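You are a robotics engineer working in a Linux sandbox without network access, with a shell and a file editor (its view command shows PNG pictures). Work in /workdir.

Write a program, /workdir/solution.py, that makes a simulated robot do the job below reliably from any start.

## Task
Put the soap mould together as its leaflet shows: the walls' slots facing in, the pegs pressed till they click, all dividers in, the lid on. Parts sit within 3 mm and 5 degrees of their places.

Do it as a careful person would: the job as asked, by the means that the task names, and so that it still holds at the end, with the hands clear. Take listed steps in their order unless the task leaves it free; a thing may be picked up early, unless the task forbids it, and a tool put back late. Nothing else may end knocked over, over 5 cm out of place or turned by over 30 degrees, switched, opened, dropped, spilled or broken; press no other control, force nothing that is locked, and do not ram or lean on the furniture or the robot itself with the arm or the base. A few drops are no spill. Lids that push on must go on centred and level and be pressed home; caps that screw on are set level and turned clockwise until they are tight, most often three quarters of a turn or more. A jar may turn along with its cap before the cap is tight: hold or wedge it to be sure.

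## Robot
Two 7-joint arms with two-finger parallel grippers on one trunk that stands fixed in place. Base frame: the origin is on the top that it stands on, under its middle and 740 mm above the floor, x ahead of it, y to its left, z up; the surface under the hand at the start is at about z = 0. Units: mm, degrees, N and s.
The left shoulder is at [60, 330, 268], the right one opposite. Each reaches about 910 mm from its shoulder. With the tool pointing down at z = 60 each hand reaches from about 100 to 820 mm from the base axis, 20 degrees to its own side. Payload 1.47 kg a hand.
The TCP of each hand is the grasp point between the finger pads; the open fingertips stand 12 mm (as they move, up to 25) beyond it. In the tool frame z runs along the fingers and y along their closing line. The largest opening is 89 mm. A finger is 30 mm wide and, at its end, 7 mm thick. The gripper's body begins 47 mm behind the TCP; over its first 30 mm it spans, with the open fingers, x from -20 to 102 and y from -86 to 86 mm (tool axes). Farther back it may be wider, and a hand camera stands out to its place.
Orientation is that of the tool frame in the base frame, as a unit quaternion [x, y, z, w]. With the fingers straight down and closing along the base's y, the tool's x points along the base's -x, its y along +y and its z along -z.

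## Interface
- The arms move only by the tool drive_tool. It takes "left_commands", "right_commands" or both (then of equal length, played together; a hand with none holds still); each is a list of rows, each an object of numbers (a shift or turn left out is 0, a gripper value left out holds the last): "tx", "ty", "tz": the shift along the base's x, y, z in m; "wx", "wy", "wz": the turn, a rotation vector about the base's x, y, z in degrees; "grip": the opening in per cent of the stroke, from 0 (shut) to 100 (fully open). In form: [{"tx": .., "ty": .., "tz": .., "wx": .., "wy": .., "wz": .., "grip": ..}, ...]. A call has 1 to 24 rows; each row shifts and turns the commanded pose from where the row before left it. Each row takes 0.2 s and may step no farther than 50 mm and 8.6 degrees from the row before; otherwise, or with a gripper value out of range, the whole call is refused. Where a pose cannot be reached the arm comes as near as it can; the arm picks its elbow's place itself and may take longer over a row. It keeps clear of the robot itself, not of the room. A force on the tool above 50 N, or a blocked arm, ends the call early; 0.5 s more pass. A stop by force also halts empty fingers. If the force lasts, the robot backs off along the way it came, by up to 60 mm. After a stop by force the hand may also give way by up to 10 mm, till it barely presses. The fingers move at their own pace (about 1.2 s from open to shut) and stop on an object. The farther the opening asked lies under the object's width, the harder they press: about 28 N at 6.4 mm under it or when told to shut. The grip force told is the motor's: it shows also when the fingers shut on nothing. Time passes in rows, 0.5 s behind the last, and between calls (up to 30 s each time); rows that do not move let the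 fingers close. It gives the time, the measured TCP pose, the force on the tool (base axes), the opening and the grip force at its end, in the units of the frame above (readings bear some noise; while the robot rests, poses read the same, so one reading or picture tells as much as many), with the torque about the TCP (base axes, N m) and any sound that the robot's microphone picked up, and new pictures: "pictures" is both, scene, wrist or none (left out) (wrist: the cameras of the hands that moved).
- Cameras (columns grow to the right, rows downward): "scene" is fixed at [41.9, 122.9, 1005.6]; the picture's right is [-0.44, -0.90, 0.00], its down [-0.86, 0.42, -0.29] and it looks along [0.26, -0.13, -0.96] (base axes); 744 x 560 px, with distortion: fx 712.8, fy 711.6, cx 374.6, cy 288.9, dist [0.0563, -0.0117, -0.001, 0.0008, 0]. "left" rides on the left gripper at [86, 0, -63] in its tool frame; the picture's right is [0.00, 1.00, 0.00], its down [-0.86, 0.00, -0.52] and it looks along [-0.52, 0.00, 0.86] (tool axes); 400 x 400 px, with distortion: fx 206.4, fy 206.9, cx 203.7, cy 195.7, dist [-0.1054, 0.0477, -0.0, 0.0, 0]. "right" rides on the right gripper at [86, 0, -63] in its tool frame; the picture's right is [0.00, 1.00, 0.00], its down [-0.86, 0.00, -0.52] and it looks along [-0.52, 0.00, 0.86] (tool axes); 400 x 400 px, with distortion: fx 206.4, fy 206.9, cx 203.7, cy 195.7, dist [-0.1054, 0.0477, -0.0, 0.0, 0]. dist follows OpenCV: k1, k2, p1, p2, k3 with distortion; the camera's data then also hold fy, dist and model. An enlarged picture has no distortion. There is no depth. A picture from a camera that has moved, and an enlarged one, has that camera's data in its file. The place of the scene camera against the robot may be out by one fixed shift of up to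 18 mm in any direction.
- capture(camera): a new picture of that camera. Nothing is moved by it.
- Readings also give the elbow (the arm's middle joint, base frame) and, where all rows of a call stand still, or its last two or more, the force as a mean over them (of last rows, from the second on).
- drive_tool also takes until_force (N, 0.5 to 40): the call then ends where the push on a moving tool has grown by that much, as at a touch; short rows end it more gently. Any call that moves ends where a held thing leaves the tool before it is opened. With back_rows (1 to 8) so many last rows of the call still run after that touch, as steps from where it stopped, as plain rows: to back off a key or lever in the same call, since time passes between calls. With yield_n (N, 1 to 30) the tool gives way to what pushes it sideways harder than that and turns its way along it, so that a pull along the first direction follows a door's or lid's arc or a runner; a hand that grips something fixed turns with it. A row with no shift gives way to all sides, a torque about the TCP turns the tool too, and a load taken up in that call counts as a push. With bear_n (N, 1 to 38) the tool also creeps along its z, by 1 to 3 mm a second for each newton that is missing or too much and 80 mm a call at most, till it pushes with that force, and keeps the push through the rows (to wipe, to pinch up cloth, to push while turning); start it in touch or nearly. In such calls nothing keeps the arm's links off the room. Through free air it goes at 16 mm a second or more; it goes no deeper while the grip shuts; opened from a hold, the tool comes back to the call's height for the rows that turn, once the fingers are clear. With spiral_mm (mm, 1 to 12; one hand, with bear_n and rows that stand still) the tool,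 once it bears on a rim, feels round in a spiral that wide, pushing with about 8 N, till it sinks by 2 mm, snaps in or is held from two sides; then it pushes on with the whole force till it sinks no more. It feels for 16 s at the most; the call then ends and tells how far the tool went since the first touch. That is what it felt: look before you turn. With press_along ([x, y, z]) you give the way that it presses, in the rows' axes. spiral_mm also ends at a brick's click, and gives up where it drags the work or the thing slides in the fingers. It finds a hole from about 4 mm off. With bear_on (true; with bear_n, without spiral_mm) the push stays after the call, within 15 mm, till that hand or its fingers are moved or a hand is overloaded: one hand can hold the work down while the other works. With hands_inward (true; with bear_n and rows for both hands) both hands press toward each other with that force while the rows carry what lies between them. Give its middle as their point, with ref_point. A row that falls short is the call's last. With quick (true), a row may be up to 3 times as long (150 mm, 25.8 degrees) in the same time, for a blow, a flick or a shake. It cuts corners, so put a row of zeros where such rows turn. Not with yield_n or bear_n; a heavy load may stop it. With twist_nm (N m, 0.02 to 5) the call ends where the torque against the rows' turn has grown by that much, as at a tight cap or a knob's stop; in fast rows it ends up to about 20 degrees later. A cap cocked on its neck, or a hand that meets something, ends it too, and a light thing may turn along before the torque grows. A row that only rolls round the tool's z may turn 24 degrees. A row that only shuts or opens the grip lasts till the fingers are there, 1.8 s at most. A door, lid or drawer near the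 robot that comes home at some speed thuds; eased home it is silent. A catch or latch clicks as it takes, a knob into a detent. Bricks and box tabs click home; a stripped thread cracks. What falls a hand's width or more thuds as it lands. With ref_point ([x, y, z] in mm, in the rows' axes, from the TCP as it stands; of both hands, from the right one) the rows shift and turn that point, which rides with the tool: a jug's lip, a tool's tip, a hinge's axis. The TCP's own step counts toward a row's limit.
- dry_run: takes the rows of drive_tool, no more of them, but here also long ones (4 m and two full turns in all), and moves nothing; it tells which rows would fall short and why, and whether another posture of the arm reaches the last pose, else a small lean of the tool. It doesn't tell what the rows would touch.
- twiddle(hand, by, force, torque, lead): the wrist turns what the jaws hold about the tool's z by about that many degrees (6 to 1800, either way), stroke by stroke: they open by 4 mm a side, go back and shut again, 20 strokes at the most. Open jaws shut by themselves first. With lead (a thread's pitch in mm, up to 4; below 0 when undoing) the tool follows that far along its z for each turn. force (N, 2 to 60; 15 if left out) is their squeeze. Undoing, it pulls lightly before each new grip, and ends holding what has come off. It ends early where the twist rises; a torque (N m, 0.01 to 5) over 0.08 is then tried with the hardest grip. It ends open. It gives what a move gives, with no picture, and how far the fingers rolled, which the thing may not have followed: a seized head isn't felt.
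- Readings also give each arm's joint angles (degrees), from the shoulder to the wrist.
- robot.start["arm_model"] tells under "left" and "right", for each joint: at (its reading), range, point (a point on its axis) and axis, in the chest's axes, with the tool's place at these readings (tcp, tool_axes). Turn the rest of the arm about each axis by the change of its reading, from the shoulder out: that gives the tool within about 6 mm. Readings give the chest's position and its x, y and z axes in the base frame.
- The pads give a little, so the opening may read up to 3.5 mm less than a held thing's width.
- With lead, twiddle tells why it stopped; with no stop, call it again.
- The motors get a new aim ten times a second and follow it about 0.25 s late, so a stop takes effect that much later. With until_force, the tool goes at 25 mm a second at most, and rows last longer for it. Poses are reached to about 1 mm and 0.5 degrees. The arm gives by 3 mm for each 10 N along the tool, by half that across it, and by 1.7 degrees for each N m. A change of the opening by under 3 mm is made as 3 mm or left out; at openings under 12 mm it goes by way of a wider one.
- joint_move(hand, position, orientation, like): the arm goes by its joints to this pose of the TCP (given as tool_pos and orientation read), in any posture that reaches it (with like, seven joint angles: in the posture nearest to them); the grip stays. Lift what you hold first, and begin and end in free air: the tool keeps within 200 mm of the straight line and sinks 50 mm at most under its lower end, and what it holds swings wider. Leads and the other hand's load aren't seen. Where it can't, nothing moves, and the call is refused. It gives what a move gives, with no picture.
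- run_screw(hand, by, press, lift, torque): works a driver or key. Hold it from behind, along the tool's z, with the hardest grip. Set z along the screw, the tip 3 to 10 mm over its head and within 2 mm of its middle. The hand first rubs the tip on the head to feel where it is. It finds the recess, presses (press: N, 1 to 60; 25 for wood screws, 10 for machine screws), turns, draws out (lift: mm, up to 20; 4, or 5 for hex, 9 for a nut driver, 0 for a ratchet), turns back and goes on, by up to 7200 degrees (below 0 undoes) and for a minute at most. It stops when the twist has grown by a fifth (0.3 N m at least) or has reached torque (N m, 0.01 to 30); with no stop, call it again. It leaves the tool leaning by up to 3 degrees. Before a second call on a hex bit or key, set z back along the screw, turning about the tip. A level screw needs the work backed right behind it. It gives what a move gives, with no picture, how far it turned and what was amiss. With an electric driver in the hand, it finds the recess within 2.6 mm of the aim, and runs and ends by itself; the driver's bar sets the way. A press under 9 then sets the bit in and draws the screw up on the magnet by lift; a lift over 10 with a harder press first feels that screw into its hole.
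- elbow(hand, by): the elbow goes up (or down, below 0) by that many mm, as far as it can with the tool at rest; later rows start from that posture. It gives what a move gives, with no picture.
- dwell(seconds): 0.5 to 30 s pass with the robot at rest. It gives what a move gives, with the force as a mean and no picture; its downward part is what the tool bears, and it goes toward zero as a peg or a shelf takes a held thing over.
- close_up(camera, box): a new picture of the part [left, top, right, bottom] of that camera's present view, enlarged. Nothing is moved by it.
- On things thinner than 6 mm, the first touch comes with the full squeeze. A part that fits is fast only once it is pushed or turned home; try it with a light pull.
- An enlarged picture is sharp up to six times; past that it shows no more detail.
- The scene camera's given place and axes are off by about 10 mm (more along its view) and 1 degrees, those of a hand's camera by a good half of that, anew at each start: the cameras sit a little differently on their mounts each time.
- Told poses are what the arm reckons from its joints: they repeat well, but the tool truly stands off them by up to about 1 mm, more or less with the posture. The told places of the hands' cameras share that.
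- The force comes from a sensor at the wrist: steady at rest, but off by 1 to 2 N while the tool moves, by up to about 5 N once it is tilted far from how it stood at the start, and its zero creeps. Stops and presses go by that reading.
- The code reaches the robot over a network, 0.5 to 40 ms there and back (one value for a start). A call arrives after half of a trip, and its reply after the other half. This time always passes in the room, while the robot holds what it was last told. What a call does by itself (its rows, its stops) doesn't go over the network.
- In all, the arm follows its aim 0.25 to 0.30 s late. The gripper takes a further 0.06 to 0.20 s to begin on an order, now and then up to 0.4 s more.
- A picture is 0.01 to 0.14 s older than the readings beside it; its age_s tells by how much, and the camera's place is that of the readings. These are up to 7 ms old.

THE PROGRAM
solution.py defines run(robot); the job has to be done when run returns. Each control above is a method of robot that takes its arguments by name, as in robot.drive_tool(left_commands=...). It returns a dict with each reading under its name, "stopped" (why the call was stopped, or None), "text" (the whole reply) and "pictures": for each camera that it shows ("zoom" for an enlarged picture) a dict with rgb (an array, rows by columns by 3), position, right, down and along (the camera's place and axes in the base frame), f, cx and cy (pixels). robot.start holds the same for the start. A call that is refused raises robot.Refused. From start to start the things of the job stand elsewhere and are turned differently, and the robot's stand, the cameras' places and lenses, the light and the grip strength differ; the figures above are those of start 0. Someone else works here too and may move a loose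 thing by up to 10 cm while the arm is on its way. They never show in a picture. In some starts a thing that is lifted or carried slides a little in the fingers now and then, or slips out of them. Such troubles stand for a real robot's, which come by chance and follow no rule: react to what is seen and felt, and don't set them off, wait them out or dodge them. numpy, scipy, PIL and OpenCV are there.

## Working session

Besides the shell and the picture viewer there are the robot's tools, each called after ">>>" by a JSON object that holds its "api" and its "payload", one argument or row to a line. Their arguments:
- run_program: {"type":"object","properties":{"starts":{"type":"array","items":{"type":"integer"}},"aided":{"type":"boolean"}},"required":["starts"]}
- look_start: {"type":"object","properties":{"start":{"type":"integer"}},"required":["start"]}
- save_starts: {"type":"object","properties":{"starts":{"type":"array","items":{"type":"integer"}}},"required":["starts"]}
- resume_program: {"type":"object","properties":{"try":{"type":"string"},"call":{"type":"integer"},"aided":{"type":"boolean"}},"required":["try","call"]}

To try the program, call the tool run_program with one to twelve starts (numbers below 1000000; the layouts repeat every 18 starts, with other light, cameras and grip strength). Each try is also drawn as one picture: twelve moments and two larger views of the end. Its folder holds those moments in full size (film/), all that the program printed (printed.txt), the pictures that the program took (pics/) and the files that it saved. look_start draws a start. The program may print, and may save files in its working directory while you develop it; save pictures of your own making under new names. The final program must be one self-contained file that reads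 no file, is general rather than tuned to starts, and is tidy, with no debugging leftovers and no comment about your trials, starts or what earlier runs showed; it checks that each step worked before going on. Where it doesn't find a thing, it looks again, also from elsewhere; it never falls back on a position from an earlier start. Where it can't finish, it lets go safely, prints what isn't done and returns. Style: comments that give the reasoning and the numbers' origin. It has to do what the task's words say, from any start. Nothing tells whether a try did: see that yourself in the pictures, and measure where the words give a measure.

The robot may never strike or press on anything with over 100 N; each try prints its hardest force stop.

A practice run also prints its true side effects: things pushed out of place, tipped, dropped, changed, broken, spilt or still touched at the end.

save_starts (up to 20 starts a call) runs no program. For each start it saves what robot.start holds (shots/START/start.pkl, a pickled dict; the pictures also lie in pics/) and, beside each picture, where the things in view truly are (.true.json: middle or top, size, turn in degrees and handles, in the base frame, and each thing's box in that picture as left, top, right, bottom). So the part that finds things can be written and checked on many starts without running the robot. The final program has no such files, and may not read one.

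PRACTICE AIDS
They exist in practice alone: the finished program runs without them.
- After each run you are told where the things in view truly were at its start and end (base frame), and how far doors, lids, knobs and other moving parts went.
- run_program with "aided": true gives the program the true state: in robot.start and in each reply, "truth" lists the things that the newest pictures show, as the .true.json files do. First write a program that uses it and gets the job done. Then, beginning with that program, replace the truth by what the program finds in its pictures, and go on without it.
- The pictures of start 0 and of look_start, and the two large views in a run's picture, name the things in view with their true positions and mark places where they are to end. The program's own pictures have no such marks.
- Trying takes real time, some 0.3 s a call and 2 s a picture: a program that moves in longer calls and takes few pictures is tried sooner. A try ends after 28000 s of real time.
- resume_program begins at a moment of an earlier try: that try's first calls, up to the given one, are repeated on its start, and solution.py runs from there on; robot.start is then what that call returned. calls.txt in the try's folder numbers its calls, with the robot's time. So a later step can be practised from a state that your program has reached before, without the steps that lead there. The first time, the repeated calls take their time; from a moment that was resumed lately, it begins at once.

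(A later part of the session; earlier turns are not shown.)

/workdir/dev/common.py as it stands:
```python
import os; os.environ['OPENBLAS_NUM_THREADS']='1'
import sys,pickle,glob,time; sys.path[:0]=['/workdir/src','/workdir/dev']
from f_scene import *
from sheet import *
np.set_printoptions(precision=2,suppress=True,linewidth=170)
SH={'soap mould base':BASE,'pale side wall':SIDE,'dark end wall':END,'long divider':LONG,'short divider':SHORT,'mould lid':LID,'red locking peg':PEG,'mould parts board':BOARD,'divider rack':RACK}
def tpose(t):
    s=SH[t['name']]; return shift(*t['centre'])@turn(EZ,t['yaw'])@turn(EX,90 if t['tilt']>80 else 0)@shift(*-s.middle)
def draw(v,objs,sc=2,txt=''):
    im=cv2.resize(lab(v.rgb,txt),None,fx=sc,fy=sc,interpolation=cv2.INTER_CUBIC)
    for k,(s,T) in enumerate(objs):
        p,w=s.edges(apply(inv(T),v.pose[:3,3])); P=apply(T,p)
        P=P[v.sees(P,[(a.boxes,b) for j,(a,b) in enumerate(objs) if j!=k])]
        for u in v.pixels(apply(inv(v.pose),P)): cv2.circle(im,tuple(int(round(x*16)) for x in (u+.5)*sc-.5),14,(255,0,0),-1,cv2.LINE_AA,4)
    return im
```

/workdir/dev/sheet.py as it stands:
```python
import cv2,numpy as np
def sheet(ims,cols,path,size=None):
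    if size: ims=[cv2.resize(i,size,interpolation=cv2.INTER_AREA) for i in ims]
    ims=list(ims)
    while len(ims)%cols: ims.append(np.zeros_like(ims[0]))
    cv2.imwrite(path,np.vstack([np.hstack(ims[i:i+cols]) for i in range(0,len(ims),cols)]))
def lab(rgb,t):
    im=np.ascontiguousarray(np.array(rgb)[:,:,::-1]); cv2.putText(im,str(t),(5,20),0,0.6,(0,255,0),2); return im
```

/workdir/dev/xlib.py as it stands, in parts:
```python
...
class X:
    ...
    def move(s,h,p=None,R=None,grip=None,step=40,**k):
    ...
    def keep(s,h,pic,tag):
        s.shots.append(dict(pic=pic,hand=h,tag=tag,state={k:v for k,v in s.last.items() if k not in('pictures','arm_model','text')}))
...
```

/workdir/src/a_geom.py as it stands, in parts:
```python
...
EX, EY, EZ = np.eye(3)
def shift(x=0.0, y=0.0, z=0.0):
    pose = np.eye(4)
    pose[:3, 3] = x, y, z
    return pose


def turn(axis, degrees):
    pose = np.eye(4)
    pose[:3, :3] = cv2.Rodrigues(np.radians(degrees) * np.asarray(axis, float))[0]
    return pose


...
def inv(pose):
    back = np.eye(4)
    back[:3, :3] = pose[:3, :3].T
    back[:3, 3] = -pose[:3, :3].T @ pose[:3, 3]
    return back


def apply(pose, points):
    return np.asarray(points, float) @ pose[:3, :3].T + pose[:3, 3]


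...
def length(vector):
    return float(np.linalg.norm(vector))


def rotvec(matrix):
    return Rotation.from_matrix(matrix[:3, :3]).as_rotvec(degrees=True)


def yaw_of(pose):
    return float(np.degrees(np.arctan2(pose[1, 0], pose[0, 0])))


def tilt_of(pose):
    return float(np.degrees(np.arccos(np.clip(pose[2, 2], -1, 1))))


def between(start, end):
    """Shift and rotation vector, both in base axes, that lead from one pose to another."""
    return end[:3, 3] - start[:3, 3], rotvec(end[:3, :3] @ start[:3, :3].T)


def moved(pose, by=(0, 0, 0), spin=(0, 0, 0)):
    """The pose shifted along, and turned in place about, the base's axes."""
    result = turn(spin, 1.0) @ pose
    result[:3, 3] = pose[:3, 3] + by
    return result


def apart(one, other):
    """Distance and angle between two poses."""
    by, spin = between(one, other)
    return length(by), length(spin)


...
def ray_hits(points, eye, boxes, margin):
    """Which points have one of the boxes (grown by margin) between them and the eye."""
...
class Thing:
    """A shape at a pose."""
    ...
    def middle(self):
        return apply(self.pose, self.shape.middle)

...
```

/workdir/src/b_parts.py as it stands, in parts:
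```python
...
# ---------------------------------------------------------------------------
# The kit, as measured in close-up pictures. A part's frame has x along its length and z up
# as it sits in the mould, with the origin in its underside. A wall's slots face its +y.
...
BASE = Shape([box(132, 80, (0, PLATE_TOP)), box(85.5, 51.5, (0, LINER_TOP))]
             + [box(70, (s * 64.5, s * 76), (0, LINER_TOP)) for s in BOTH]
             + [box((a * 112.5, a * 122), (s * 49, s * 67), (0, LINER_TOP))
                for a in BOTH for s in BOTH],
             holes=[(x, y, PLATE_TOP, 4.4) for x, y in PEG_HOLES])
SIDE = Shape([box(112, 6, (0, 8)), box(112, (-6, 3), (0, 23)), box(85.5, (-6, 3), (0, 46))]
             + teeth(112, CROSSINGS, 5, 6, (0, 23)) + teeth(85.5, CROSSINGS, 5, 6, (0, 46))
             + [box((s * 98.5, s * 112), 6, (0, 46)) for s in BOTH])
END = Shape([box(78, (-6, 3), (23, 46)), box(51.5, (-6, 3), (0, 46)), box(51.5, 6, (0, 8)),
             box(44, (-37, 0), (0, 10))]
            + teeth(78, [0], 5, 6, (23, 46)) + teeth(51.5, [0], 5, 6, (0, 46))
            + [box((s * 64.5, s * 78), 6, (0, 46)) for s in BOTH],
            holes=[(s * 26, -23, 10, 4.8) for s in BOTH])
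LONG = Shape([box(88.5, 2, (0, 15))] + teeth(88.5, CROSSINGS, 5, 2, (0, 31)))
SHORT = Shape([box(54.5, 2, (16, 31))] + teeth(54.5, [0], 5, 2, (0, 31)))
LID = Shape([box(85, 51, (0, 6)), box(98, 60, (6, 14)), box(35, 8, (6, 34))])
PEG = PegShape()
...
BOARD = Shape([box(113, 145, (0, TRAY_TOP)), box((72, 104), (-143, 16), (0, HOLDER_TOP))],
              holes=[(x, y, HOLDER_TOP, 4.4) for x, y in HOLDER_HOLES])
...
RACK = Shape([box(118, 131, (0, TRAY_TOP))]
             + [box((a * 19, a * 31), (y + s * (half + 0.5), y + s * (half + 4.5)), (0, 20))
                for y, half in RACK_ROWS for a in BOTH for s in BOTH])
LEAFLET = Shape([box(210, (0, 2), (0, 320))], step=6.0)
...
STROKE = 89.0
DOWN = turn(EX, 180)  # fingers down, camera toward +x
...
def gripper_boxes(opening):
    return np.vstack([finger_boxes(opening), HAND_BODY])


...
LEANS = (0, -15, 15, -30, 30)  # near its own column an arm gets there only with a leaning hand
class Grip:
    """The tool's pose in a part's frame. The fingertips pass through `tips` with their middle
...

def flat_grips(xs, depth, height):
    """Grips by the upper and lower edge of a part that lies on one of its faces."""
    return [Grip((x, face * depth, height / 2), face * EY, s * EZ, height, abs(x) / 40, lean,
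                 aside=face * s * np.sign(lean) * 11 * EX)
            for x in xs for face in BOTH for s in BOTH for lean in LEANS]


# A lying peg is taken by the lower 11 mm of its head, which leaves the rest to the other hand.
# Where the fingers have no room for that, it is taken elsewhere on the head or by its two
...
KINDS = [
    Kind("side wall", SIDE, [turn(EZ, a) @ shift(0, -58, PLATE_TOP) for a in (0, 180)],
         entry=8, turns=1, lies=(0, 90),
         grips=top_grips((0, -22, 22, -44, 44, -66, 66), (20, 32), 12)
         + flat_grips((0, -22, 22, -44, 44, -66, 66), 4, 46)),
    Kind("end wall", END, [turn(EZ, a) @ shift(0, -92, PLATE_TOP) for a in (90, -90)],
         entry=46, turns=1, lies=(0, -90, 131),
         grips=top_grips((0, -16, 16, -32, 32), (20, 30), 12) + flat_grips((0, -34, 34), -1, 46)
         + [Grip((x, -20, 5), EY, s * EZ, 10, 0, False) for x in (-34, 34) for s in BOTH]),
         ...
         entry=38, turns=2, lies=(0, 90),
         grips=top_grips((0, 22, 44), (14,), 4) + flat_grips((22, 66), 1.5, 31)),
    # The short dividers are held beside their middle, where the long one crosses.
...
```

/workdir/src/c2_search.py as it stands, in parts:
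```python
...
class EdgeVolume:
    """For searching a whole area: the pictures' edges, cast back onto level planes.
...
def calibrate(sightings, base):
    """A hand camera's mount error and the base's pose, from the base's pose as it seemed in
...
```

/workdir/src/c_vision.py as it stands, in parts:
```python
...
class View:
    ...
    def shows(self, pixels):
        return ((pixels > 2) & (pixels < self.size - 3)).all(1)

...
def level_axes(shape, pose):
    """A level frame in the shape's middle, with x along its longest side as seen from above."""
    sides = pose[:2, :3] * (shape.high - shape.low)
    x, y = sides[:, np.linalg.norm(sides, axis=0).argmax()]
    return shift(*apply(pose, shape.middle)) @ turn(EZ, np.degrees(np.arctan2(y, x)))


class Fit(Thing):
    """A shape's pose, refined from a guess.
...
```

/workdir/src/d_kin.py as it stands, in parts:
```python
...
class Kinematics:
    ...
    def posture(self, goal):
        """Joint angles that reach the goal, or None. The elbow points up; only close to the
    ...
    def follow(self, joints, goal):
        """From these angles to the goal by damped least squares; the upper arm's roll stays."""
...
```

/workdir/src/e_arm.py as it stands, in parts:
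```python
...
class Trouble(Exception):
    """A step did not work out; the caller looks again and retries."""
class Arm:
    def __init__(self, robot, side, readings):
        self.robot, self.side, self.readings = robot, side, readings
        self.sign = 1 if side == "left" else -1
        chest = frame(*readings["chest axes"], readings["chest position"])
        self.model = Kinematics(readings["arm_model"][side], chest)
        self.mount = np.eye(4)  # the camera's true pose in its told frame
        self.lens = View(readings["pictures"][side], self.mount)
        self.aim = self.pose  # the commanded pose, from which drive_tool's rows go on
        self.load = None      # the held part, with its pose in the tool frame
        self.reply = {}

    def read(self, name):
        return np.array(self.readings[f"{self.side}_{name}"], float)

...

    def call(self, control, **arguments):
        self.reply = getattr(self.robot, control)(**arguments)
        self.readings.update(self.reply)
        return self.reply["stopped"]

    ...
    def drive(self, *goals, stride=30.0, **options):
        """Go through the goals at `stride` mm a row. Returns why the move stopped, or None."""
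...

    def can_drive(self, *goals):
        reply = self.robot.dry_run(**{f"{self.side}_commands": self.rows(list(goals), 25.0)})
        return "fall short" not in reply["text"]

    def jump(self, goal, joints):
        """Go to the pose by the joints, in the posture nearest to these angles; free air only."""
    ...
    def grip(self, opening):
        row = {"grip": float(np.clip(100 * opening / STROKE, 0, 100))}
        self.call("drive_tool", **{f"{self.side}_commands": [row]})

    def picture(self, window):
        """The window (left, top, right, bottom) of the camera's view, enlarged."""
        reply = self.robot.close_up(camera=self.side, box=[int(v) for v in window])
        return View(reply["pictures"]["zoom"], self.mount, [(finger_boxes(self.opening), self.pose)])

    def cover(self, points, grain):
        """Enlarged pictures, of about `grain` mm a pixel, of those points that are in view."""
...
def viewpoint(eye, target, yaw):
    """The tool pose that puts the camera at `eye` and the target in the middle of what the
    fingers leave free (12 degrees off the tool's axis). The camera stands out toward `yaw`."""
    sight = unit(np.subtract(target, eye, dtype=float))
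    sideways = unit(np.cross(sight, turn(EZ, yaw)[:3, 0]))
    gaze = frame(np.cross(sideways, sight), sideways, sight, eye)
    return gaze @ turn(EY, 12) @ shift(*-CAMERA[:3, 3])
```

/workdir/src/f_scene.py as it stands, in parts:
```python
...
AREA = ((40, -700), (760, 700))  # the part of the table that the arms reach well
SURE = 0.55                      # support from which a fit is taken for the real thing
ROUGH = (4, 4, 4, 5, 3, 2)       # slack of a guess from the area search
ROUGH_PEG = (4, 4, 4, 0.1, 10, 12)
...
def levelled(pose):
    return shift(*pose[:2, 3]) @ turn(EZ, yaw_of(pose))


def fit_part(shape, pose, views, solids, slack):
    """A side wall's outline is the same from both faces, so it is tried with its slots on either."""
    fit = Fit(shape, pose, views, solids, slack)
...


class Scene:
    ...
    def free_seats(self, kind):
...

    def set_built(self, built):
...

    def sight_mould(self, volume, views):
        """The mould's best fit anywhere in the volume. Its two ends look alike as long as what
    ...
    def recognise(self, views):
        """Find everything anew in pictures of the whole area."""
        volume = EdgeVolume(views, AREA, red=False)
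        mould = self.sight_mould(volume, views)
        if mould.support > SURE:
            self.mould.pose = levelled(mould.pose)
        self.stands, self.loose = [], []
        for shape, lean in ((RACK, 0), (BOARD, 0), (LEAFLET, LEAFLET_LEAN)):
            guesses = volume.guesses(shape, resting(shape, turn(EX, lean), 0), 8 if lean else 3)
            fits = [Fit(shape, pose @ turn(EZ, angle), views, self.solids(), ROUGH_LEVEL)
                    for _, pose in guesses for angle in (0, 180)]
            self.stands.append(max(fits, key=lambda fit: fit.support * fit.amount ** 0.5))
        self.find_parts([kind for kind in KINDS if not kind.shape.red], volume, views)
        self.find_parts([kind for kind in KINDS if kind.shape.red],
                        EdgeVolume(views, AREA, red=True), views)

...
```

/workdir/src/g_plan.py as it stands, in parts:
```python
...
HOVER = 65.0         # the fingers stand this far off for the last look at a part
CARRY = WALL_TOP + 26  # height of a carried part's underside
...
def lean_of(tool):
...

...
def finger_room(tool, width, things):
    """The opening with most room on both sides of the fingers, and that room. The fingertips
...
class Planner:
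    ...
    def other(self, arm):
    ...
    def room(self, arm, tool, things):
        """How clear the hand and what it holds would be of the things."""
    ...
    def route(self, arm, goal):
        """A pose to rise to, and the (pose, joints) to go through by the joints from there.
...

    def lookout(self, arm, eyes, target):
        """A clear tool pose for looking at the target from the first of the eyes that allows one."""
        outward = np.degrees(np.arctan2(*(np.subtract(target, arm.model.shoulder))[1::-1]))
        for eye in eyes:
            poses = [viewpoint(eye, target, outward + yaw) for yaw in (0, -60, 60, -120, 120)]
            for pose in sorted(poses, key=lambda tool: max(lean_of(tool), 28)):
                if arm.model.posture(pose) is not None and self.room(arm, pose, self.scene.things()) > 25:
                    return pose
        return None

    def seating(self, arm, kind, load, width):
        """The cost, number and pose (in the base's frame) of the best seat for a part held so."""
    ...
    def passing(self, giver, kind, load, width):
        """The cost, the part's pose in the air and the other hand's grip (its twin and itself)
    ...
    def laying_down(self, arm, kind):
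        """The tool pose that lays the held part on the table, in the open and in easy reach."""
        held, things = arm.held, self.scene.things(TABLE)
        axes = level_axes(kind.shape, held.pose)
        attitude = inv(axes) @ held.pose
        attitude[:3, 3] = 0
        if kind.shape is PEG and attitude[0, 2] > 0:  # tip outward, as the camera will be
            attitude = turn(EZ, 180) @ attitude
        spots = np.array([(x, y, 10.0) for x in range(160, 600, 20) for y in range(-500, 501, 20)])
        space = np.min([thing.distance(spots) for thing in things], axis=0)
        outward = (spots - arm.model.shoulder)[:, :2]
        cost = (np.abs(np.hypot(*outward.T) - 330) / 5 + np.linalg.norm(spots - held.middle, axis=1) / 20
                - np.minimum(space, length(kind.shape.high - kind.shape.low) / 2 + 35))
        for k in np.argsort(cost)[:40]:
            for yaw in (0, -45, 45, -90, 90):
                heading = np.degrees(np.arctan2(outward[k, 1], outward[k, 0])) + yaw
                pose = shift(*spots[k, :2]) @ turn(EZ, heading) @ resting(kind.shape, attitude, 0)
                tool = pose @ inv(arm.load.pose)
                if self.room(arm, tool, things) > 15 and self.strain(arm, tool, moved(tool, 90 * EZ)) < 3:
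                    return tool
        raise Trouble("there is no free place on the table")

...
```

```bash
cd /workdir; python3 - <<'E'
p='src/f_scene.py'; s=open(p).read()
s=s.replace("Fit(shape, pose @ turn(EZ, angle), views","Fit(shape, moved(pose, spin=angle * EZ), views")
open(p,'w').write(s)
p='src/b_parts.py'; s=open(p).read()
a=s.index('def flat_grips'); b=s.index('# A lying peg')
s=s[:a]+'''def flat_grips(xs, depths, height):
    """Grips by the upper and lower edge of a part that lies on one of its faces."""
    return [Grip((x, face * depth, height / 2), face * EY, s * EZ, height,
                 abs(x) / 40 + (depths[0] - depth) / 2, lean, face * s * np.sign(lean) * 11 * EX)
            for x in xs for depth in depths for face in BOTH for s in BOTH for lean in LEANS]


'''+s[b:]
s=s.replace("66, 66), 4, 46)","66, 66), (4, -3), 46)").replace("34), -1, 46)","34), (-1,), 46)").replace(", 1.5, 31)",", (1.5,), 31)")
open(p,'w').write(s)
E
cat > src/h_job.py <<'E'
from g_plan import *
# ---------------------------------------------------------------------------
# The job.
# ---------------------------------------------------------------------------

# Camera places for looking over the left half of the table, as (eye, target, the way the camera
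# stands out); the right half mirrors them. A second survey uses the second pair, and so on.
STATIONS = ((((480, 500, 440), (380, 330, 0), 50), ((230, 170, 440), (350, 260, 0), 180)),
            (((250, 560, 440), (350, 380, 0), 130), ((430, 110, 440), (390, 250, 0), -110)))
# Slack of a part between the fingers (tool axes): it can only slide and turn on the pads.
SNUG, SLID = (1.5, 0.6, 1.0, 0.3, 1.0, 0.3), (6, 0.6, 5, 0.3, 6, 0.3)


def note(*words):
    print(*words, flush=True)


def grid(xs, ys, z=20):
    return np.array([(x, y, z) for x in np.linspace(*xs, 13) for y in np.linspace(*ys, 13)])


class Job:
    def __init__(self, robot):
        readings = dict(robot.start)
        self.arms = [Arm(robot, side, readings) for side in ("left", "right")]
        self.scene = Scene()
        self.planner = Planner(self.scene, self.arms)
        self.surveys = 0

    # --- moving about ---

    def go(self, arm, goal):
        start, way = self.planner.route(arm, goal)
        if start[2, 3] > arm.aim[2, 3] + 1:
            arm.move(start)
        for pose, joints in way:
            arm.jump(pose, joints)
        if arm.aim[2, 3] > goal[2, 3] + 0.1:
            arm.move(goal)

    def park(self, arm):
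        """Out to its own side, where it leaves the whole table to the other arm."""
        aside = shift(170, 620 * arm.sign, 300) @ turn(EZ, 70 * arm.sign) @ DOWN
        if apart(arm.aim, aside)[0] > 5:
            self.go(arm, aside)

    def travel(self, arm, goal):
        self.park(self.planner.other(arm))
        self.go(arm, goal)

    # --- looking ---

    def look_from(self, arm, eyes, points, grain):
        pose = self.planner.lookout(arm, eyes, points.mean(0))
        if pose is None:
            return []
        self.travel(arm, pose)
        return arm.cover(points, grain)

    def find_base(self):
        for arm, eye in itertools.product(self.arms, ((300, 60, 480), (380, -100, 520))):
            views = self.look_from(arm, [eye], grid((100, 560), (-220, 320)), 0.9)
            fit = self.scene.sight_mould(EdgeVolume(views, AREA, red=False), views)
            if fit.support > 0.62:
                self.scene.mould = Thing(BASE, levelled(fit.pose))
                return
        raise Trouble("the mould's base is not to be seen")

    def calibrate_camera(self, arm):
        """Look at the base from four sides with the wrist turned four ways."""
        mould, sightings = self.scene.mould, []
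        outward = np.degrees(np.arctan2(*(mould.middle - arm.model.shoulder)[1::-1]))
        for side, yaw in ((180, 0), (40, 115), (-20, 0), (-110, -115)):
            eye = mould.middle + apply(turn(EZ, outward + side), (100, 0, 300))
            self.travel(arm, viewpoint(eye, mould.middle, outward + yaw))
            views = arm.cover(mould.points, 0.5)
            around = mould.middle[:2] + [[-40], [40]]
            fit = self.scene.sight_mould(EdgeVolume(views, around, red=False), views)
            sightings += [(view, fit.pose) for view in views]
        mount, pose, misfit = calibrate(sightings, mould.pose)
        note("calib", arm.side, mount[:3, 3], rotvec(mount), pose[:2, 3], yaw_of(pose), misfit)
        if misfit > 2.0:
            raise Trouble("the pictures of the base do not agree")
        arm.mount[:], mould.pose = mount, pose

    def survey(self):
        """Look over the whole table and find everything on it."""
        views = []
        for arm in self.arms:
            arm.grip(STROKE)
            mirror = np.array([1, arm.sign, 1])
            for eye, target, yaw in STATIONS[self.surveys % len(STATIONS)]:
                self.travel(arm, viewpoint(eye * mirror, target * mirror, yaw * arm.sign))
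                views += arm.cover(grid((60, 740), (-20, 680)) * mirror, 0.8)
                views += arm.cover(grid((660, 760), (-150, 300), 265) * mirror, 1.6)
        self.surveys += 1
        self.scene.recognise(views)

    def look_around(self, thing):
        """Close pictures of a thing from both of its sides, from where most of it shows."""
        arm = min(self.arms, key=lambda arm: abs(length(thing.middle - arm.model.shoulder) - 480)
                  + length(thing.middle - arm.pose[:3, 3]) / 4)
        arm.grip(STROKE)
        axes, views = level_axes(thing.shape, thing.pose), []
        points, solids = thing.points[::5], self.scene.solids(thing)

        def hidden(eye):
            hits = [ray_hits(apply(inv(pose), points), apply(inv(pose), eye), boxes, -1.0)
                    for boxes, pose in solids]
            return round(3 * np.any(hits, axis=0).mean())

        for side in BOTH:
            eyes = [apply(axes @ turn(EZ, side * angle), (out, 0, 230))
                    for out in (110, 50) for angle in (90, 55, 125, 15, 165)]
            views += (self.look_from(arm, sorted(eyes, key=hidden), thing.points, 0.35)
                      or self.look_from(self.planner.other(arm), eyes, thing.points, 0.35))
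        return views

    def inspect(self, thing):
        """Measure a loose part, and with it the tray it lies on or by."""
        views = self.look_around(thing)
        fit = fit_part(thing.shape, thing.pose, views, self.scene.solids(thing),
                       ROUGH_PEG if thing.shape is PEG else ROUGH)
        note("  inspect", round(fit.support, 2), fit.middle, fit.middle - thing.middle, round(tilt_of(fit.pose), 1))
        if fit.support < SURE:
            raise Trouble("it is not where it was")
        thing.pose = fit.pose

    def see_load(self, arm, views):
        """Measure how the part sits between the fingers."""
        held, pads = arm.held, arm.pose @ shift(z=15)
        snug = Fit(held.shape, held.pose, views, [], SNUG, pads)
        slid = Fit(held.shape, held.pose, views, [], SLID, pads)
        fit = slid if slid.support > snug.support + 0.02 else snug
        note("  load", round(snug.support, 2), round(slid.support, 2), round(fit.amount), *between(arm.load.pose, inv(arm.pose) @ fit.pose))
        if fit.support < 0.4:
            raise Trouble("it does not sit in the fingers as it should")
        arm.load.pose = inv(arm.pose) @ fit.pose

    def see_mould(self, views, solids, slack):
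        """The mould's pose as these pictures show it. It is not levelled: the camera's own small
        errors then cancel against those of a part in the same pictures."""
        mould = self.scene.mould
        fit = Fit(mould.shape, mould.pose, views, self.scene.solids(mould) + solids,
                  (slack, slack, 0.7, 0.2, 0.2, slack / 2))
        note("  mould", round(fit.support, 2), round(fit.amount), *between(mould.pose, fit.pose))
        if fit.support < 0.5:
            raise Trouble("the mould is not where it was")
        mould.pose = levelled(fit.pose)
        return fit.pose

    # --- taking hold ---

    def close_on(self, arm, shape, grip, planned):
        """Shut the fingers on a part that was to be taken with the tool at `planned`."""
        arm.grip(max(grip.width - 10, 0))
        note("  grip", arm.opening, grip.width, arm.read("ft_force"))
        if not grip.width - 4.5 < arm.opening < grip.width + 2:
            raise Trouble("the fingers did not close on it")
        x, _, z = apply(inv(arm.pose), planned[:3, 3])
        arm.load, arm.width = Thing(shape, shift(x, 0, z) @ inv(grip.pose)), grip.width

    def take(self, pick):
        arm, thing = pick.arm, pick.thing
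        self.planner.failed.append((arm, pick.tool))
        arm.grip(pick.opening)
        self.travel(arm, pick.tool @ shift(z=-HOVER))
        fit = Fit(thing.shape, thing.pose, arm.cover(thing.points, 0.3), self.scene.solids(thing),
                  (3, 3, 0.4, 0.3, 0.3, 2))
        note("  hover", round(fit.support, 2), *between(thing.pose, fit.pose))
        if fit.support < 0.45:
            raise Trouble("it is not where it was")
        thing.pose = fit.pose
        if not arm.can_drive(pick.tool, moved(pick.tool, CARRY * EZ)):
            raise Trouble("the arm cannot reach it that way")
        arm.drive(pick.tool @ shift(z=-40))
        arm.feel(pick.tool @ shift(z=-6), stride=5.0) or arm.feel(pick.tool)
        note("  down", *between(pick.tool, arm.pose), arm.reply["stopped"])
        if apart(arm.pose, pick.tool)[0] > 3.5:
            raise Trouble("the fingers met something on their way")
        self.close_on(arm, thing.shape, pick.grip, pick.tool)
        self.scene.loose.remove(thing)
        arm.move(moved(arm.aim, 25 * EZ), stride=8.0)
        arm.move(moved(arm.aim, (CARRY - arm.held.points[:, 2].min()) * EZ), stride=20.0)
        self.see_load(arm, arm.cover(arm.held.points, 0.3))
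        self.planner.failed.pop()

    def pass_over(self, giver, kind):
        """Hand a part that was taken lying to the other hand, which takes it from its top."""
        taker = self.planner.other(giver)
        cost, pose, twin, grip = self.planner.passing(giver, kind, giver.load.pose, giver.width)
        if cost == np.inf:
            raise Trouble("the other hand has no room to take it over")
        taker.grip(grip.width + 14)
        self.travel(giver, pose @ inv(giver.load.pose))
        self.go(taker, pose @ twin @ grip.pose @ shift(z=-100))
        taker.move(pose @ twin @ grip.pose @ shift(z=-45))
        views = taker.cover(giver.held.points, 0.25)
        for view in views:
            view.blockers.append((gripper_boxes(giver.width), giver.pose))
        self.see_load(giver, views + giver.cover(giver.held.points, 0.25))
        # The two arms disagree by a millimetre or two, so the taker's own picture decides.
        fit = Fit(kind.shape, giver.held.pose, views, [], (1.5, 1.5, 1.5, 0.3, 0.3, 0.3))
        note("  pass", round(fit.support, 2), *between(giver.held.pose, fit.pose))
        tool = fit.pose @ twin @ grip.pose
        taker.move(tool @ shift(z=-35))
        taker.feel(tool, stride=4.0)
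        note("  in", *between(tool, taker.pose), taker.reply["stopped"])
        if apart(taker.pose, tool)[0] > 3.5:
            raise Trouble("the other hand did not get to it")
        self.close_on(taker, kind.shape, grip, tool)
        giver.let_go(giver.width + 14)
        giver.move(giver.aim @ shift(z=-80), stride=15.0)
        return taker

    def lay_down(self, arm, kind):
        tool = self.planner.laying_down(arm, kind)
        self.travel(arm, moved(tool, 25 * EZ))
        arm.feel(moved(tool, -6 * EZ))
        self.scene.loose.append(arm.held)
        arm.let_go(arm.width + 14)
        arm.move(arm.aim @ shift(z=-HOVER))

    def fetch(self, kind):
        """Get a part of this kind into a hand, held from its top. Returns the arm."""
        for _ in range(3):
            things = [thing for thing in self.scene.loose if thing.shape is kind.shape]
            if not things:
                raise Trouble("it is not to be seen")
            first = self.planner.pick(kind, things)
            thing = first.thing if first else things[self.surveys % len(things)]
            self.inspect(thing)
            pick = self.planner.pick(kind, [thing])
            if not pick:
                raise Trouble("the fingers have no room to take it")
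            note("  pick", pick.arm.side, pick.sequel, round(pick.cost, 1), "lean", round(lean_of(pick.tool)), pick.opening, pick.grip.pose[:3, 3])
            self.take(pick)
            if pick.sequel == "lay down":
                self.lay_down(pick.arm, kind)
            else:
                return self.pass_over(pick.arm, kind) if pick.sequel == "pass" else pick.arm
        raise Trouble("it cannot be taken by its top")

    # --- building ---

    def lower(self, arm, kind, goal):
        """Lower the held part into its guides, feeling for them where it sets down on a rim."""
        for spiral in (1.5, 2.5, 4.0, 4.0):
            arm.feel(moved(arm.aim, (goal[2, 3] - 3 - arm.aim[2, 3]) * EZ))
            note("  lower", *between(goal, arm.pose), arm.read("ft_force"), arm.reply["stopped"])
            if arm.pose[2, 3] < goal[2, 3] + (12 if kind.shape is PEG else 2.0):
                return
            arm.bear(6.0, spiral_mm=spiral)
            note("  spiral", *between(goal, arm.pose), arm.reply["text"][:300])
        raise Trouble("it does not go in")

    def seat(self, arm, kind):
        cost, number, seat = self.planner.seating(arm, kind, arm.load.pose, arm.width)
        if cost == np.inf:
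            raise Trouble("it cannot be seated as it is held")
        goal = self.scene.mould.pose @ seat @ inv(arm.load.pose)
        self.travel(arm, moved(goal, (CARRY - seat[2, 3]) * EZ))
        for slack, height in ((5.0, 12), (1.5, 4)):
            views = arm.cover(np.vstack([self.scene.mould.points, arm.held.points]), 0.3)
            self.see_load(arm, views)
            goal = self.see_mould(views, [arm.held.solid], slack) @ seat @ inv(arm.load.pose)
            arm.move_exactly(moved(goal, (kind.entry + height) * EZ))
        self.lower(arm, kind, goal)
        if kind.shape is PEG:
            arm.bear(25.0)
            note("  press", *between(goal, arm.pose), arm.reply["text"][:300])
        arm.let_go(finger_room(arm.pose, arm.width, self.scene.things())[1])
        arm.move(arm.aim @ shift(z=-HOVER), stride=15.0)
        self.check_seat(kind, number, seat)

    def check_seat(self, kind, number, seat):
        thing = Thing(kind.shape, self.scene.mould.pose @ seat)
        views = self.look_around(thing)
        thing.pose = self.see_mould(views, [thing.solid], 3.0) @ seat
        fit = fit_part(kind.shape, thing.pose, views, self.scene.solids(), (2, 2, 3, 2, 2, 1))
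        note("  check", round(fit.support, 2), *between(thing.pose, fit.pose))
        distance, angle = apart(thing.pose, fit.pose)
        if fit.support < 0.45 or distance > 2.5 or angle > 4:
            raise Trouble("it does not sit in its place")
        self.scene.set_built(self.scene.built + [(kind, number)])

    def run(self):
        self.find_base()
        for arm in self.arms:
            self.calibrate_camera(arm)
        self.survey()
        for kind in KINDS:
            while self.scene.free_seats(kind):
                note(kind.name)
                self.seat(self.fetch(kind), kind)
        for arm in self.arms:
            self.park(arm)


def run(robot):
    Job(robot).run()
E
python3 - <<'E'
p='/workdir/src/e_arm.py'; s=open(p).read()
s=s.replace('''    def can_drive(self''','''    def move(self, goal, stride=30.0):
        """Go through free air."""
        stopped = self.drive(goal, stride=stride)
        if stopped or apart(self.pose, goal)[0] > 6:
            self.aim = self.pose
            raise Trouble(f"the {self.side} hand did not get through: {stopped}")

    def move_exactly(self, goal):
        """Go a short way, allowing for how far the tool now stands off its aim."""
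        self.move(goal, stride=8.0)

    def feel(self, goal, stride=2.0):
        """Go slowly until the goal or a touch. The sensor errs by up to 2 N while moving."""
        return self.drive(goal, stride=stride, until_force=3.5)

    def bear(self, force, rows=5, **options):
        """Press down with this force."""
        self.call("drive_tool", **{f"{self.side}_commands": [{"tz": 0.0}] * rows}, bear_n=force,
                  press_along=[0, 0, -1], **options)
        self.aim = self.pose

    def can_drive(self''')
s=s.replace('''        row = {"grip": float(np.clip(100 * opening / STROKE, 0, 100))}
        self.call("drive_tool", **{f"{self.side}_commands": [row]})
''','''        if abs(opening - self.opening) > 1:
            row = {"grip": float(np.clip(100 * opening / STROKE, 0, 100))}
            self.call("drive_tool", **{f"{self.side}_commands": [row]})

    def let_go(self, opening):
        self.grip(opening)
        self.load = None
''')
s=s.replace('''        self.reply = {}
''','''        self.width = 0.0      # its width between the fingers
        self.reply = {}
''')
open(p,'w').write(s)
E
cat > dev/harness.py <<'E'
"""Development entry: runs src/h_job with logging of every call and pickles of the recent views."""
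import os; os.environ['OPENBLAS_NUM_THREADS']='1'
import sys,pickle,time,traceback,collections,copy
import h_job
from h_job import *
cv2.setNumThreads(1)
np.set_printoptions(precision=2,suppress=True,linewidth=200)
ALL=[BASE,RACK,BOARD,LEAFLET,SIDE,END,PEG,LONG,SHORT,LID]; NAMES='base rack board leaflet side end peg long short lid'.split()
class Rec:
    def __init__(s,r,log): s.r=r; s.Refused=r.Refused; s.start=r.start; s.n=0; s.log=log; s.truth=None; s.t=0
    def __getattr__(s,n):
        def f(**k):
            s.n+=1
            o=getattr(s.r,n)(**k); s.t=o.get('time',s.t)
            if o.get('truth'): s.truth=o['truth']
            if n not in('close_up',): s.log.write(f"#{s.n} {n} {[(a,b) for a,b in k.items() if 'comm' not in a and a not in('like','orientation','position')]} {o['text']!r}\n"); s.log.flush()
            return o
        return f
def state(job):
    sc=job.scene
    return dict(mould=sc.mould.pose,built=[(KINDS.index(k),n) for k,n in sc.built],stands=[(ALL.index(t.shape),t.pose) for t in sc.stands],loose=[(ALL.index(t.shape),t.pose) for t in sc.loose],
        arms=[(a.mount.copy(),a.aim,a.load and (ALL.index(a.load.shape),a.load.pose),a.width) for a in job.arms])
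def restore(job,S):
    sc=job.scene; sc.mould=Thing(BASE,S['mould']); sc.set_built([(KINDS[k],n) for k,n in S['built']])
    sc.stands=[Thing(ALL[k],p) for k,p in S['stands']]; sc.loose=[Thing(ALL[k],p) for k,p in S['loose']]
    for a,(m,aim,ld,w) in zip(job.arms,S['arms']): a.mount[:]=m; a.aim=aim; a.load=ld and Thing(ALL[ld[0]],ld[1]); a.width=w
def make(robot,resume=None):
    rec=Rec(robot,open('replies.txt','w')); out=open('log.txt','w'); states={}
    if resume:
        first=pickle.load(open(f'/workdir/runs/{resume[0]}/first.pkl','rb')); rec.start={**first,**{k:v for k,v in robot.dwell(seconds=0.5).items() if k!='pictures'}}; rec.n=resume[1]+1
    pickle.dump(dict(rec.start),open('first.pkl','wb'))
    job=Job(rec); job.rec=rec
    if resume:
        S=pickle.load(open(f'/workdir/runs/{resume[0]}/states.pkl','rb')); restore(job,S[max(k for k in S if k<=resume[1])])
    def note(*w):
        print(f'#{rec.n} {rec.t:.0f}s',*[round(x,2) if isinstance(x,float) else x for x in w],file=out,flush=True)
        if job.scene.mould: states[rec.n]=state(job); pickle.dump(states,open('states.pkl','wb'))
    h_job.note=note; job.note=note
    os.makedirs('views',exist_ok=True); cover=Arm.cover
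    def cov(arm,p,g):
        vs=cover(arm,p,g); keep=[]
        for v in vs:
            c=copy.copy(v); c.rgb=cv2.imencode('.jpg',v.rgb,[1,95,cv2.IMWRITE_JPEG_SAMPLING_FACTOR,cv2.IMWRITE_JPEG_SAMPLING_FACTOR_444])[1]; keep.append(c)
        pickle.dump(keep,open(f'views/{rec.n}.pkl','wb')); return vs
    Arm.cover=cov
    rc=Scene.recognise
    def recog(sc,v,*a,**k):
        t=time.time(); rc(sc,v,*a,**k); note('survey',len(v),round(time.time()-t),' '.join(f"{NAMES[ALL.index(x.shape)]}{x.support:.2f}({x.middle[0]:.0f},{x.middle[1]:.0f},{x.middle[2]:.0f})" for x in sc.stands+sc.loose))
    Scene.recognise=recog
    return job
def guarded(job,f):
    t=time.time()
    try: f()
    except Exception: job.note(traceback.format_exc()); print(traceback.format_exc()[-500:])
    print('real',round(time.time()-t),'cpu',round(time.process_time()))
E
cat > solution.py <<'E'
import sys; sys.path[:0]=['/workdir/dev','/workdir/src']
import harness
def run(robot):
    job=harness.make(robot); harness.guarded(job,job.run)
E
cp solution.py dev/entry.py; python3 -c "import solution"; df -h /workdir | tail -1
```

```text
/dev/vda        252G  2.3G   79G   3% /
```

>>> {"api": "run_program", "payload": {
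  "starts": [1],
  "aided": true
}}

```text
start 1: the program ran to its end; ended at 29 s after 35 calls; force stops 0; side effects: none; picture: runs/009_start1/film.png
truly, at the start (base frame, mm): soap mould base middle [350.0, 124.0, 12.0], turned 176.0 degrees; pale side wall middle [264.0, 399.0, 32.0], turned -91.0 degrees; pale side wall middle [314.0, 398.0, 32.0], turned -91.0 degrees; long divider middle [362.0, 397.0, 25.0], turned -91.0 degrees; short divider middle [403.0, 396.0, 25.0], turned -91.0 degrees; short divider middle [445.0, 395.0, 25.0], turned -91.0 degrees; short divider middle [487.0, 394.0, 25.0], turned -91.0 degrees; dark end wall middle [258.0, -150.0, 32.0], turned -90.0 degrees; dark end wall middle [330.0, -150.0, 32.0], turned -90.0 degrees; mould lid middle [457.0, -180.0, 26.0], turned -90.0 degrees; red locking peg middle [168.0, -286.0, 8.0], turned -94.0 degrees; red locking peg middle [291.0, -268.0, 38.0], turned -90.0 degrees; red locking peg middle [336.0, -321.0, 8.0], turned -111.0 degrees; red locking peg middle [425.0, -341.0, 8.0], turned -131.0 degrees; mould parts board middle [375.0, -180.0, 18.0], turned -90.0 degrees; soap mould leaflet middle [637.0, 106.0, 133.0], turned -90.0 degrees
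truly, at the end (base frame, mm): soap mould base middle [350.0, 124.0, 12.0], turned 176.0 degrees; pale side wall middle [264.0, 399.0, 32.0], turned -91.0 degrees; pale side wall middle [314.0, 398.0, 32.0], turned -91.0 degrees; long divider middle [362.0, 397.0, 25.0], turned -91.0 degrees; short divider middle [403.0, 396.0, 25.0], turned -91.0 degrees; short divider middle [445.0, 395.0, 25.0], turned -91.0 degrees; short divider middle [487.0, 394.0, 25.0], turned -91.0 degrees; dark end wall middle [258.0, -150.0, 32.0], turned -90.0 degrees; dark end wall middle [330.0, -150.0, 32.0], turned -90.0 degrees; mould lid middle [457.0, -180.0, 26.0], turned -90.0 degrees; red locking peg middle [168.0, -286.0, 8.0], turned -94.0 degrees; red locking peg middle [291.0, -268.0, 38.0], turned -90.0 degrees; mould parts board middle [375.0, -180.0, 18.0], turned -90.0 degrees; soap mould leaflet middle [637.0, 106.0, 133.0], turned -90.0 degrees; divider rack middle [374.0, 397.0, 10.0], turned -91.0 degrees
int(eye, mould.middle, outward + yaw))
    ~~~~~~~~~~~^^^^^^^^^^^^^^^^^^^^^^^^^^^^^^^^^^^^^^^^^^^^^^^^^^
  File "/workdir/src/h_job.py", line 49, in travel
    self.go(arm, goal)
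    ~~~~~~~^^^^^^^^^^^
  File "/workdir/src/h_job.py", line 33, in go
    start, way = self.planner.route(arm, goal)
                 ~~~~~~~~~~~~~~~~~~^^^^^^^^^^^
  File "/workdir/src/g_plan.py", line 99, in route
    raise Trouble(f"the {arm.side} hand has no clear way")
e_arm.Trouble: the right hand has no clear way

real 34 cpu 4
```

```bash
cd /workdir; cat $(ls -d runs/*_start1 | tail -1)/log.txt | cut -c1-600
```

```text
#29 22s calib left [ 5.4   3.6  -5.52] [-0.27 -0.34 -0.07] [351.28 123.64] -4.0 0.45
#35 29s Traceback (most recent call last):
  File "/workdir/dev/harness.py", line 53, in guarded
    try: f()
         ~^^
  File "/workdir/src/h_job.py", line 290, in run
    self.calibrate_camera(arm)
    ~~~~~~~~~~~~~~~~~~~~~^^^^^
  File "/workdir/src/h_job.py", line 75, in calibrate_camera
    self.travel(arm, viewpoint(eye, mould.middle, outward + yaw))
    ~~~~~~~~~~~^^^^^^^^^^^^^^^^^^^^^^^^^^^^^^^^^^^^^^^^^^^^^^^^^^
  File "/workdir/src/h_job.py", line 49, in travel
    self.go(arm, goal)
    ~~~~~~~^^^^^^^^^^^
  File "/workdir/src/h_job.py", line 33, in go
    start, way = self.planner.route(arm, goal)
                 ~~~~~~~~~~~~~~~~~~^^^^^^^^^^^
  File "/workdir/src/g_plan.py", line 99, in route
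    raise Trouble(f"the {arm.side} hand has no clear way")
e_arm.Trouble: the right hand has no clear way
```

```bash
cd /workdir; python3 - <<'E'
p='src/g_plan.py'; s=open(p).read()
s=s.replace('''    def lookout(self, arm, eyes, target):
        """A clear tool pose for looking at the target from the first of the eyes that allows one."""
        outward = np.degrees(np.arctan2(*(np.subtract(target, arm.model.shoulder))[1::-1]))
        for eye in eyes:
            poses = [viewpoint(eye, target, outward + yaw) for yaw in (0, -60, 60, -120, 120)]
''','''    def lookout(self, arm, eyes, target, yaws):
        """A clear tool pose for looking at the target from the first of the eyes that allows one."""
        for eye in eyes:
            poses = [viewpoint(eye, target, arm.outward(target) + yaw) for yaw in yaws]
''')
s=s.replace('''                heading = np.degrees(np.arctan2(outward[k, 1], outward[k, 0])) + yaw
''','''                heading = arm.outward(spots[k]) + yaw
''')
open(p,'w').write(s)
p='src/e_arm.py'; s=open(p).read()
s=s.replace('''    def call(self, control''','''    def outward(self, point):
        """The direction from the shoulder to the point, as an angle."""
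        x, y, _ = point - self.model.shoulder
        return float(np.degrees(np.arctan2(y, x)))

    def call(self, control''')
open(p,'w').write(s)
p='src/h_job.py'; s=open(p).read()
s=s.replace('''points, grain):
        pose = self.planner.lookout(arm, eyes, points.mean(0))''','''points, grain, yaws=(0, -60, 60, -120, 120)):
        pose = self.planner.lookout(arm, eyes, points.mean(0), yaws)''')
a=s.index("        outward = np.degrees"); b=s.index("            around = ")
s=s[:a]+'''        for side, yaw in ((180, 0), (40, 115), (-20, 0), (-110, -115)):
            eyes = [mould.middle + apply(turn(EZ, arm.outward(mould.middle) + side), (out, 0, 300))
                    for out in (100, 60, 20, -20)]
            views = self.look_from(arm, eyes, mould.points, 0.5, [yaw])
'''+s[b:]
open(p,'w').write(s)
E
cat > dev/t8.py <<'E'
from common import *
from h_job import *
st=dict(pickle.load(open('shots/1/start.pkl','rb')))
for side in ('left','right'):
    A=Arm(None,side,st); m=np.array([1,A.sign,1])
    for pair in STATIONS:
        for e,t,y in pair:
            p=viewpoint(e*m,t*m,y*A.sign); print(side,round(lean_of(p)),A.model.posture(p))
E
python3 dev/t8.py
```

```text
left 13 [-21.   -12.43   0.   101.68   9.47  98.99  29.38]
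left 12 [  39.01  -30.01    0.    119.23  -10.89   95.69 -141.9 ]
left 14 [-42.3  -30.3    0.   117.14  12.53  98.54  89.55]
left 11 [ 20.46  -2.23   0.    92.56  -2.69 100.67 -90.05]
right 13 [-21.03 -12.4    0.   101.65   9.46  99.    29.33]
right 12 [  38.96  -30.02    0.    119.24  -10.9    95.69 -141.96]
right 14 [-42.31 -30.25   0.   117.1   12.52  98.54  89.52]
right 11 [ 20.41  -2.22   0.    92.56  -2.7  100.66 -90.1 ]
```

>>> {"api": "run_program", "payload": {
  "starts": [1],
  "aided": true
}}

```text
start 1: the program ran to its end; ended at 105 s after 112 calls; force stops 0; side effects: mould side0 is still touched; picture: runs/010_start1/film.png
truly, at the start (base frame, mm): soap mould base middle [350.0, 124.0, 12.0], turned 176.0 degrees; pale side wall middle [264.0, 399.0, 32.0], turned -91.0 degrees; pale side wall middle [314.0, 398.0, 32.0], turned -91.0 degrees; long divider middle [362.0, 397.0, 25.0], turned -91.0 degrees; short divider middle [403.0, 396.0, 25.0], turned -91.0 degrees; short divider middle [445.0, 395.0, 25.0], turned -91.0 degrees; short divider middle [487.0, 394.0, 25.0], turned -91.0 degrees; dark end wall middle [258.0, -150.0, 32.0], turned -90.0 degrees; dark end wall middle [330.0, -150.0, 32.0], turned -90.0 degrees; mould lid middle [457.0, -180.0, 26.0], turned -90.0 degrees; red locking peg middle [168.0, -286.0, 8.0], turned -94.0 degrees; red locking peg middle [291.0, -268.0, 38.0], turned -90.0 degrees; red locking peg middle [336.0, -321.0, 8.0], turned -111.0 degrees; red locking peg middle [425.0, -341.0, 8.0], turned -131.0 degrees; mould parts board middle [375.0, -180.0, 18.0], turned -90.0 degrees; soap mould leaflet middle [637.0, 106.0, 133.0], turned -90.0 degrees
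truly, at the end (base frame, mm): soap mould base middle [350.0, 124.0, 12.0], turned 176.0 degrees; pale side wall middle [265.0, 399.0, 113.0], turned -90.0 degrees; pale side wall middle [314.0, 398.0, 32.0], turned -91.0 degrees; long divider middle [362.0, 397.0, 25.0], turned -91.0 degrees; short divider middle [404.0, 396.0, 25.0], turned -91.0 degrees; short divider middle [446.0, 395.0, 25.0], turned -91.0 degrees; short divider middle [488.0, 395.0, 25.0], turned -91.0 degrees; dark end wall middle [258.0, -150.0, 32.0], turned -90.0 degrees; dark end wall middle [330.0, -150.0, 32.0], turned -90.0 degrees; mould lid middle [457.0, -180.0, 26.0], turned -90.0 degrees; red locking peg middle [168.0, -286.0, 8.0], turned -94.0 degrees; red locking peg middle [291.0, -268.0, 38.0], turned -90.0 degrees; red locking peg middle [336.0, -321.0, 8.0], turned -111.0 degrees; red locking peg middle [425.0, -341.0, 8.0], turned -131.0 degrees; divider rack middle [374.0, 397.0, 10.0], turned -91.0 degrees
truly, parts that move: pink tart box lid turns from 90 (shut) to 0 (open) degrees: 0 at the start, 0 to 0 on the way, 0 at the end
arm, moved(goal, (CARRY - seat[2, 3]) * EZ))
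    ~~~~~~~~~~~^^^^^^^^^^^^^^^^^^^^^^^^^^^^^^^^^^^^^^^^^^^^^
  File "/workdir/src/h_job.py", line 49, in travel
    self.go(arm, goal)
    ~~~~~~~^^^^^^^^^^^
  File "/workdir/src/h_job.py", line 33, in go
    start, way = self.planner.route(arm, goal)
                 ~~~~~~~~~~~~~~~~~~^^^^^^^^^^^
  File "/workdir/src/g_plan.py", line 99, in route
    raise Trouble(f"the {arm.side} hand has no clear way")
e_arm.Trouble: the left hand has no clear way

real 143 cpu 33
```

```bash
cd /workdir; cat $(ls -d runs/*_start1 | tail -1)/log.txt | cut -c1-600
```

```text
#28 20s calib left [ 3.87  2.52 -5.66] [-0.45  0.39 -1.34] [351.52 123.46] -2.51 0.53
#49 37s calib right [-0.88  2.62  3.08] [-0.05  0.53 -0.56] [350.52 123.82] -3.59 0.32
#90 58s survey 35 25 rack0.53(372,397,10) board0.62(376,-180,19) leaflet0.43(454,195,133) lid0.62(456,-180,28) side0.65(262,394,29) end0.63(330,-151,35) end0.67(259,-152,35) long0.76(361,398,22) side0.59(312,394,29) short0.86(446,399,23) short0.81(488,399,24) short0.84(403,398,23) peg0.75(338,-321,9) peg0.83(292,-269,39) peg0.56(426,-341,10) peg0.59(170,-288,11)
#90 58s side wall
#99 93s   inspect 0.66 [264.53 398.75  31.09] [2.06 5.09 1.77] 0.4
#99 93s   pick left seat 2.6 lean 15 26.0 [-6.45  0.   44.07]
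#103 97s   hover 0.84 [0.72 0.61 0.16] [-0.11  0.1  -0.38]
#107 101s   down [-0.2  -0.03 -0.76] [ 0.03 -0.04 -0.06] None
#108 102s   grip 12.0 12 [-0.3 -0.2  0.2]
#112 105s   load 0.78 0.78 99 [ 0.37  1.02 -0.41] [ 0.04  0.01 -0.98]
#112 105s Traceback (most recent call last):
  File "/workdir/dev/harness.py", line 53, in guarded
    try: f()
         ~^^
  File "/workdir/src/h_job.py", line 294, in run
    self.seat(self.fetch(kind), kind)
    ~~~~~~~~~^^^^^^^^^^^^^^^^^^^^^^^^
  File "/workdir/src/h_job.py", line 261, in seat
    self.travel(arm, moved(goal, (CARRY - seat[2, 3]) * EZ))
    ~~~~~~~~~~~^^^^^^^^^^^^^^^^^^^^^^^^^^^^^^^^^^^^^^^^^^^^^
  File "/workdir/src/h_job.py", line 49, in travel
    self.go(arm, goal)
    ~~~~~~~^^^^^^^^^^^
  File "/workdir/src/h_job.py", line 33, in go
    start, way = self.planner.route(arm, goal)
                 ~~~~~~~~~~~~~~~~~~^^^^^^^^^^^
  File "/workdir/src/g_plan.py", line 99, in route
    raise Trouble(f"the {arm.side} hand has no clear way")
e_arm.Trouble: the left hand has no clear way
```

```bash
cd /workdir; cat > dev/dbg.py <<'E'
from common import *
import harness; from harness import *
def rundir(r): return sorted(glob.glob(f'/workdir/runs/{r}*'))[-1]
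def views(r,a,b=None):
    out=[]
    for n in sorted(int(os.path.basename(f)[:-4]) for f in glob.glob(rundir(r)+'/views/*.pkl')):
        if a<=n<=(b or a):
            for v in pickle.load(open(f'{rundir(r)}/views/{n}.pkl','rb')): v.rgb=cv2.imdecode(v.rgb,1); v.fields={}; v.n=n; out.append(v)
    return out
class Fake:
    Refused=Exception
    def __init__(s,st): s.start=st
def jobat(r,n):
    import re,ast
    st=pickle.load(open(rundir(r)+'/first.pkl','rb'))
    for l in open(rundir(r)+'/replies.txt'):
        if int(l.split()[0][1:])>n: break
        for k,v in re.findall(r"((?:left|right)_(?:tool_pos|orientation|opening|joint angles)): (\[[^\]]*\]|[-\d.]+)",l): st[k]=ast.literal_eval(v)
    job=Job(Fake(st)); S=pickle.load(open(rundir(r)+'/states.pkl','rb')); restore(job,S[max(k for k in S if k<=n)]); return job
def show(vs,things,cols=3,sc=1.5,path='/workdir/dev/a.png'):
    sheet([draw(v,[(t.shape,t.pose) for t in things if t],sc,v.n) for v in vs],cols,path)
E
cat > dev/t9.py <<'E'
from dbg import *
j=jobat('010',112); a=j.arms[0]; k=KINDS[0]
c,n,seat=j.planner.seating(a,k,a.load.pose,a.width); goal=moved(j.scene.mould.pose@seat@inv(a.load.pose),(CARRY-16)*EZ)
print(a.read('joint angles'),a.model.follow(a.read('joint angles'),a.aim),a.model.posture(goal))
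print([round(j.planner.room(a,a.aim,[t])) for t in j.scene.things()],[round(j.planner.room(a,goal,[t])) for t in j.scene.things()])
vs=views('010',50,90); print([v.n for v in vs])
T=Thing(LEAFLET,shift(637,106)@turn(EZ,-90)@shift(0,-94,0)@turn(EX,-35))
f=Fit(LEAFLET,T.pose,vs,[],(5,5,5,2,1,1)); print(f.support,f.amount,*between(T.pose,f.pose))
show(vs,[f],7,0.65)
E
python3 dev/t9.py; sed -n 30,33p runs/010*/replies.txt | cut -c1-900
```

```text
[-33.8 -39.5   1.3 166.4  15.5  62.5  48.8] [-33.76 -39.28   1.3  166.3   15.57  62.44  48.79] [  45.9   -12.65    0.    151.29  -19.67   31.85 -121.86]
[30, 30, 30, 30, 30, 30, 30, 30, 30, 30, 30, 30, 30, 30, 30, 30, 30, 30] [30, 30, 30, 30, 30, 2, 30, 30, 30, 30, 30, 30, 30, 30, 30, 30, 30, 30]
[70, 70, 70, 70, 70, 70, 70, 70, 70, 70, 70, 70, 71, 89, 89, 89, 89, 89, 89, 89, 89, 89, 90]
0.620775842269803 806.4069494341417 [ 7.2   0.82 -8.17] [-1.49 -2.78 -0.8 ]
```

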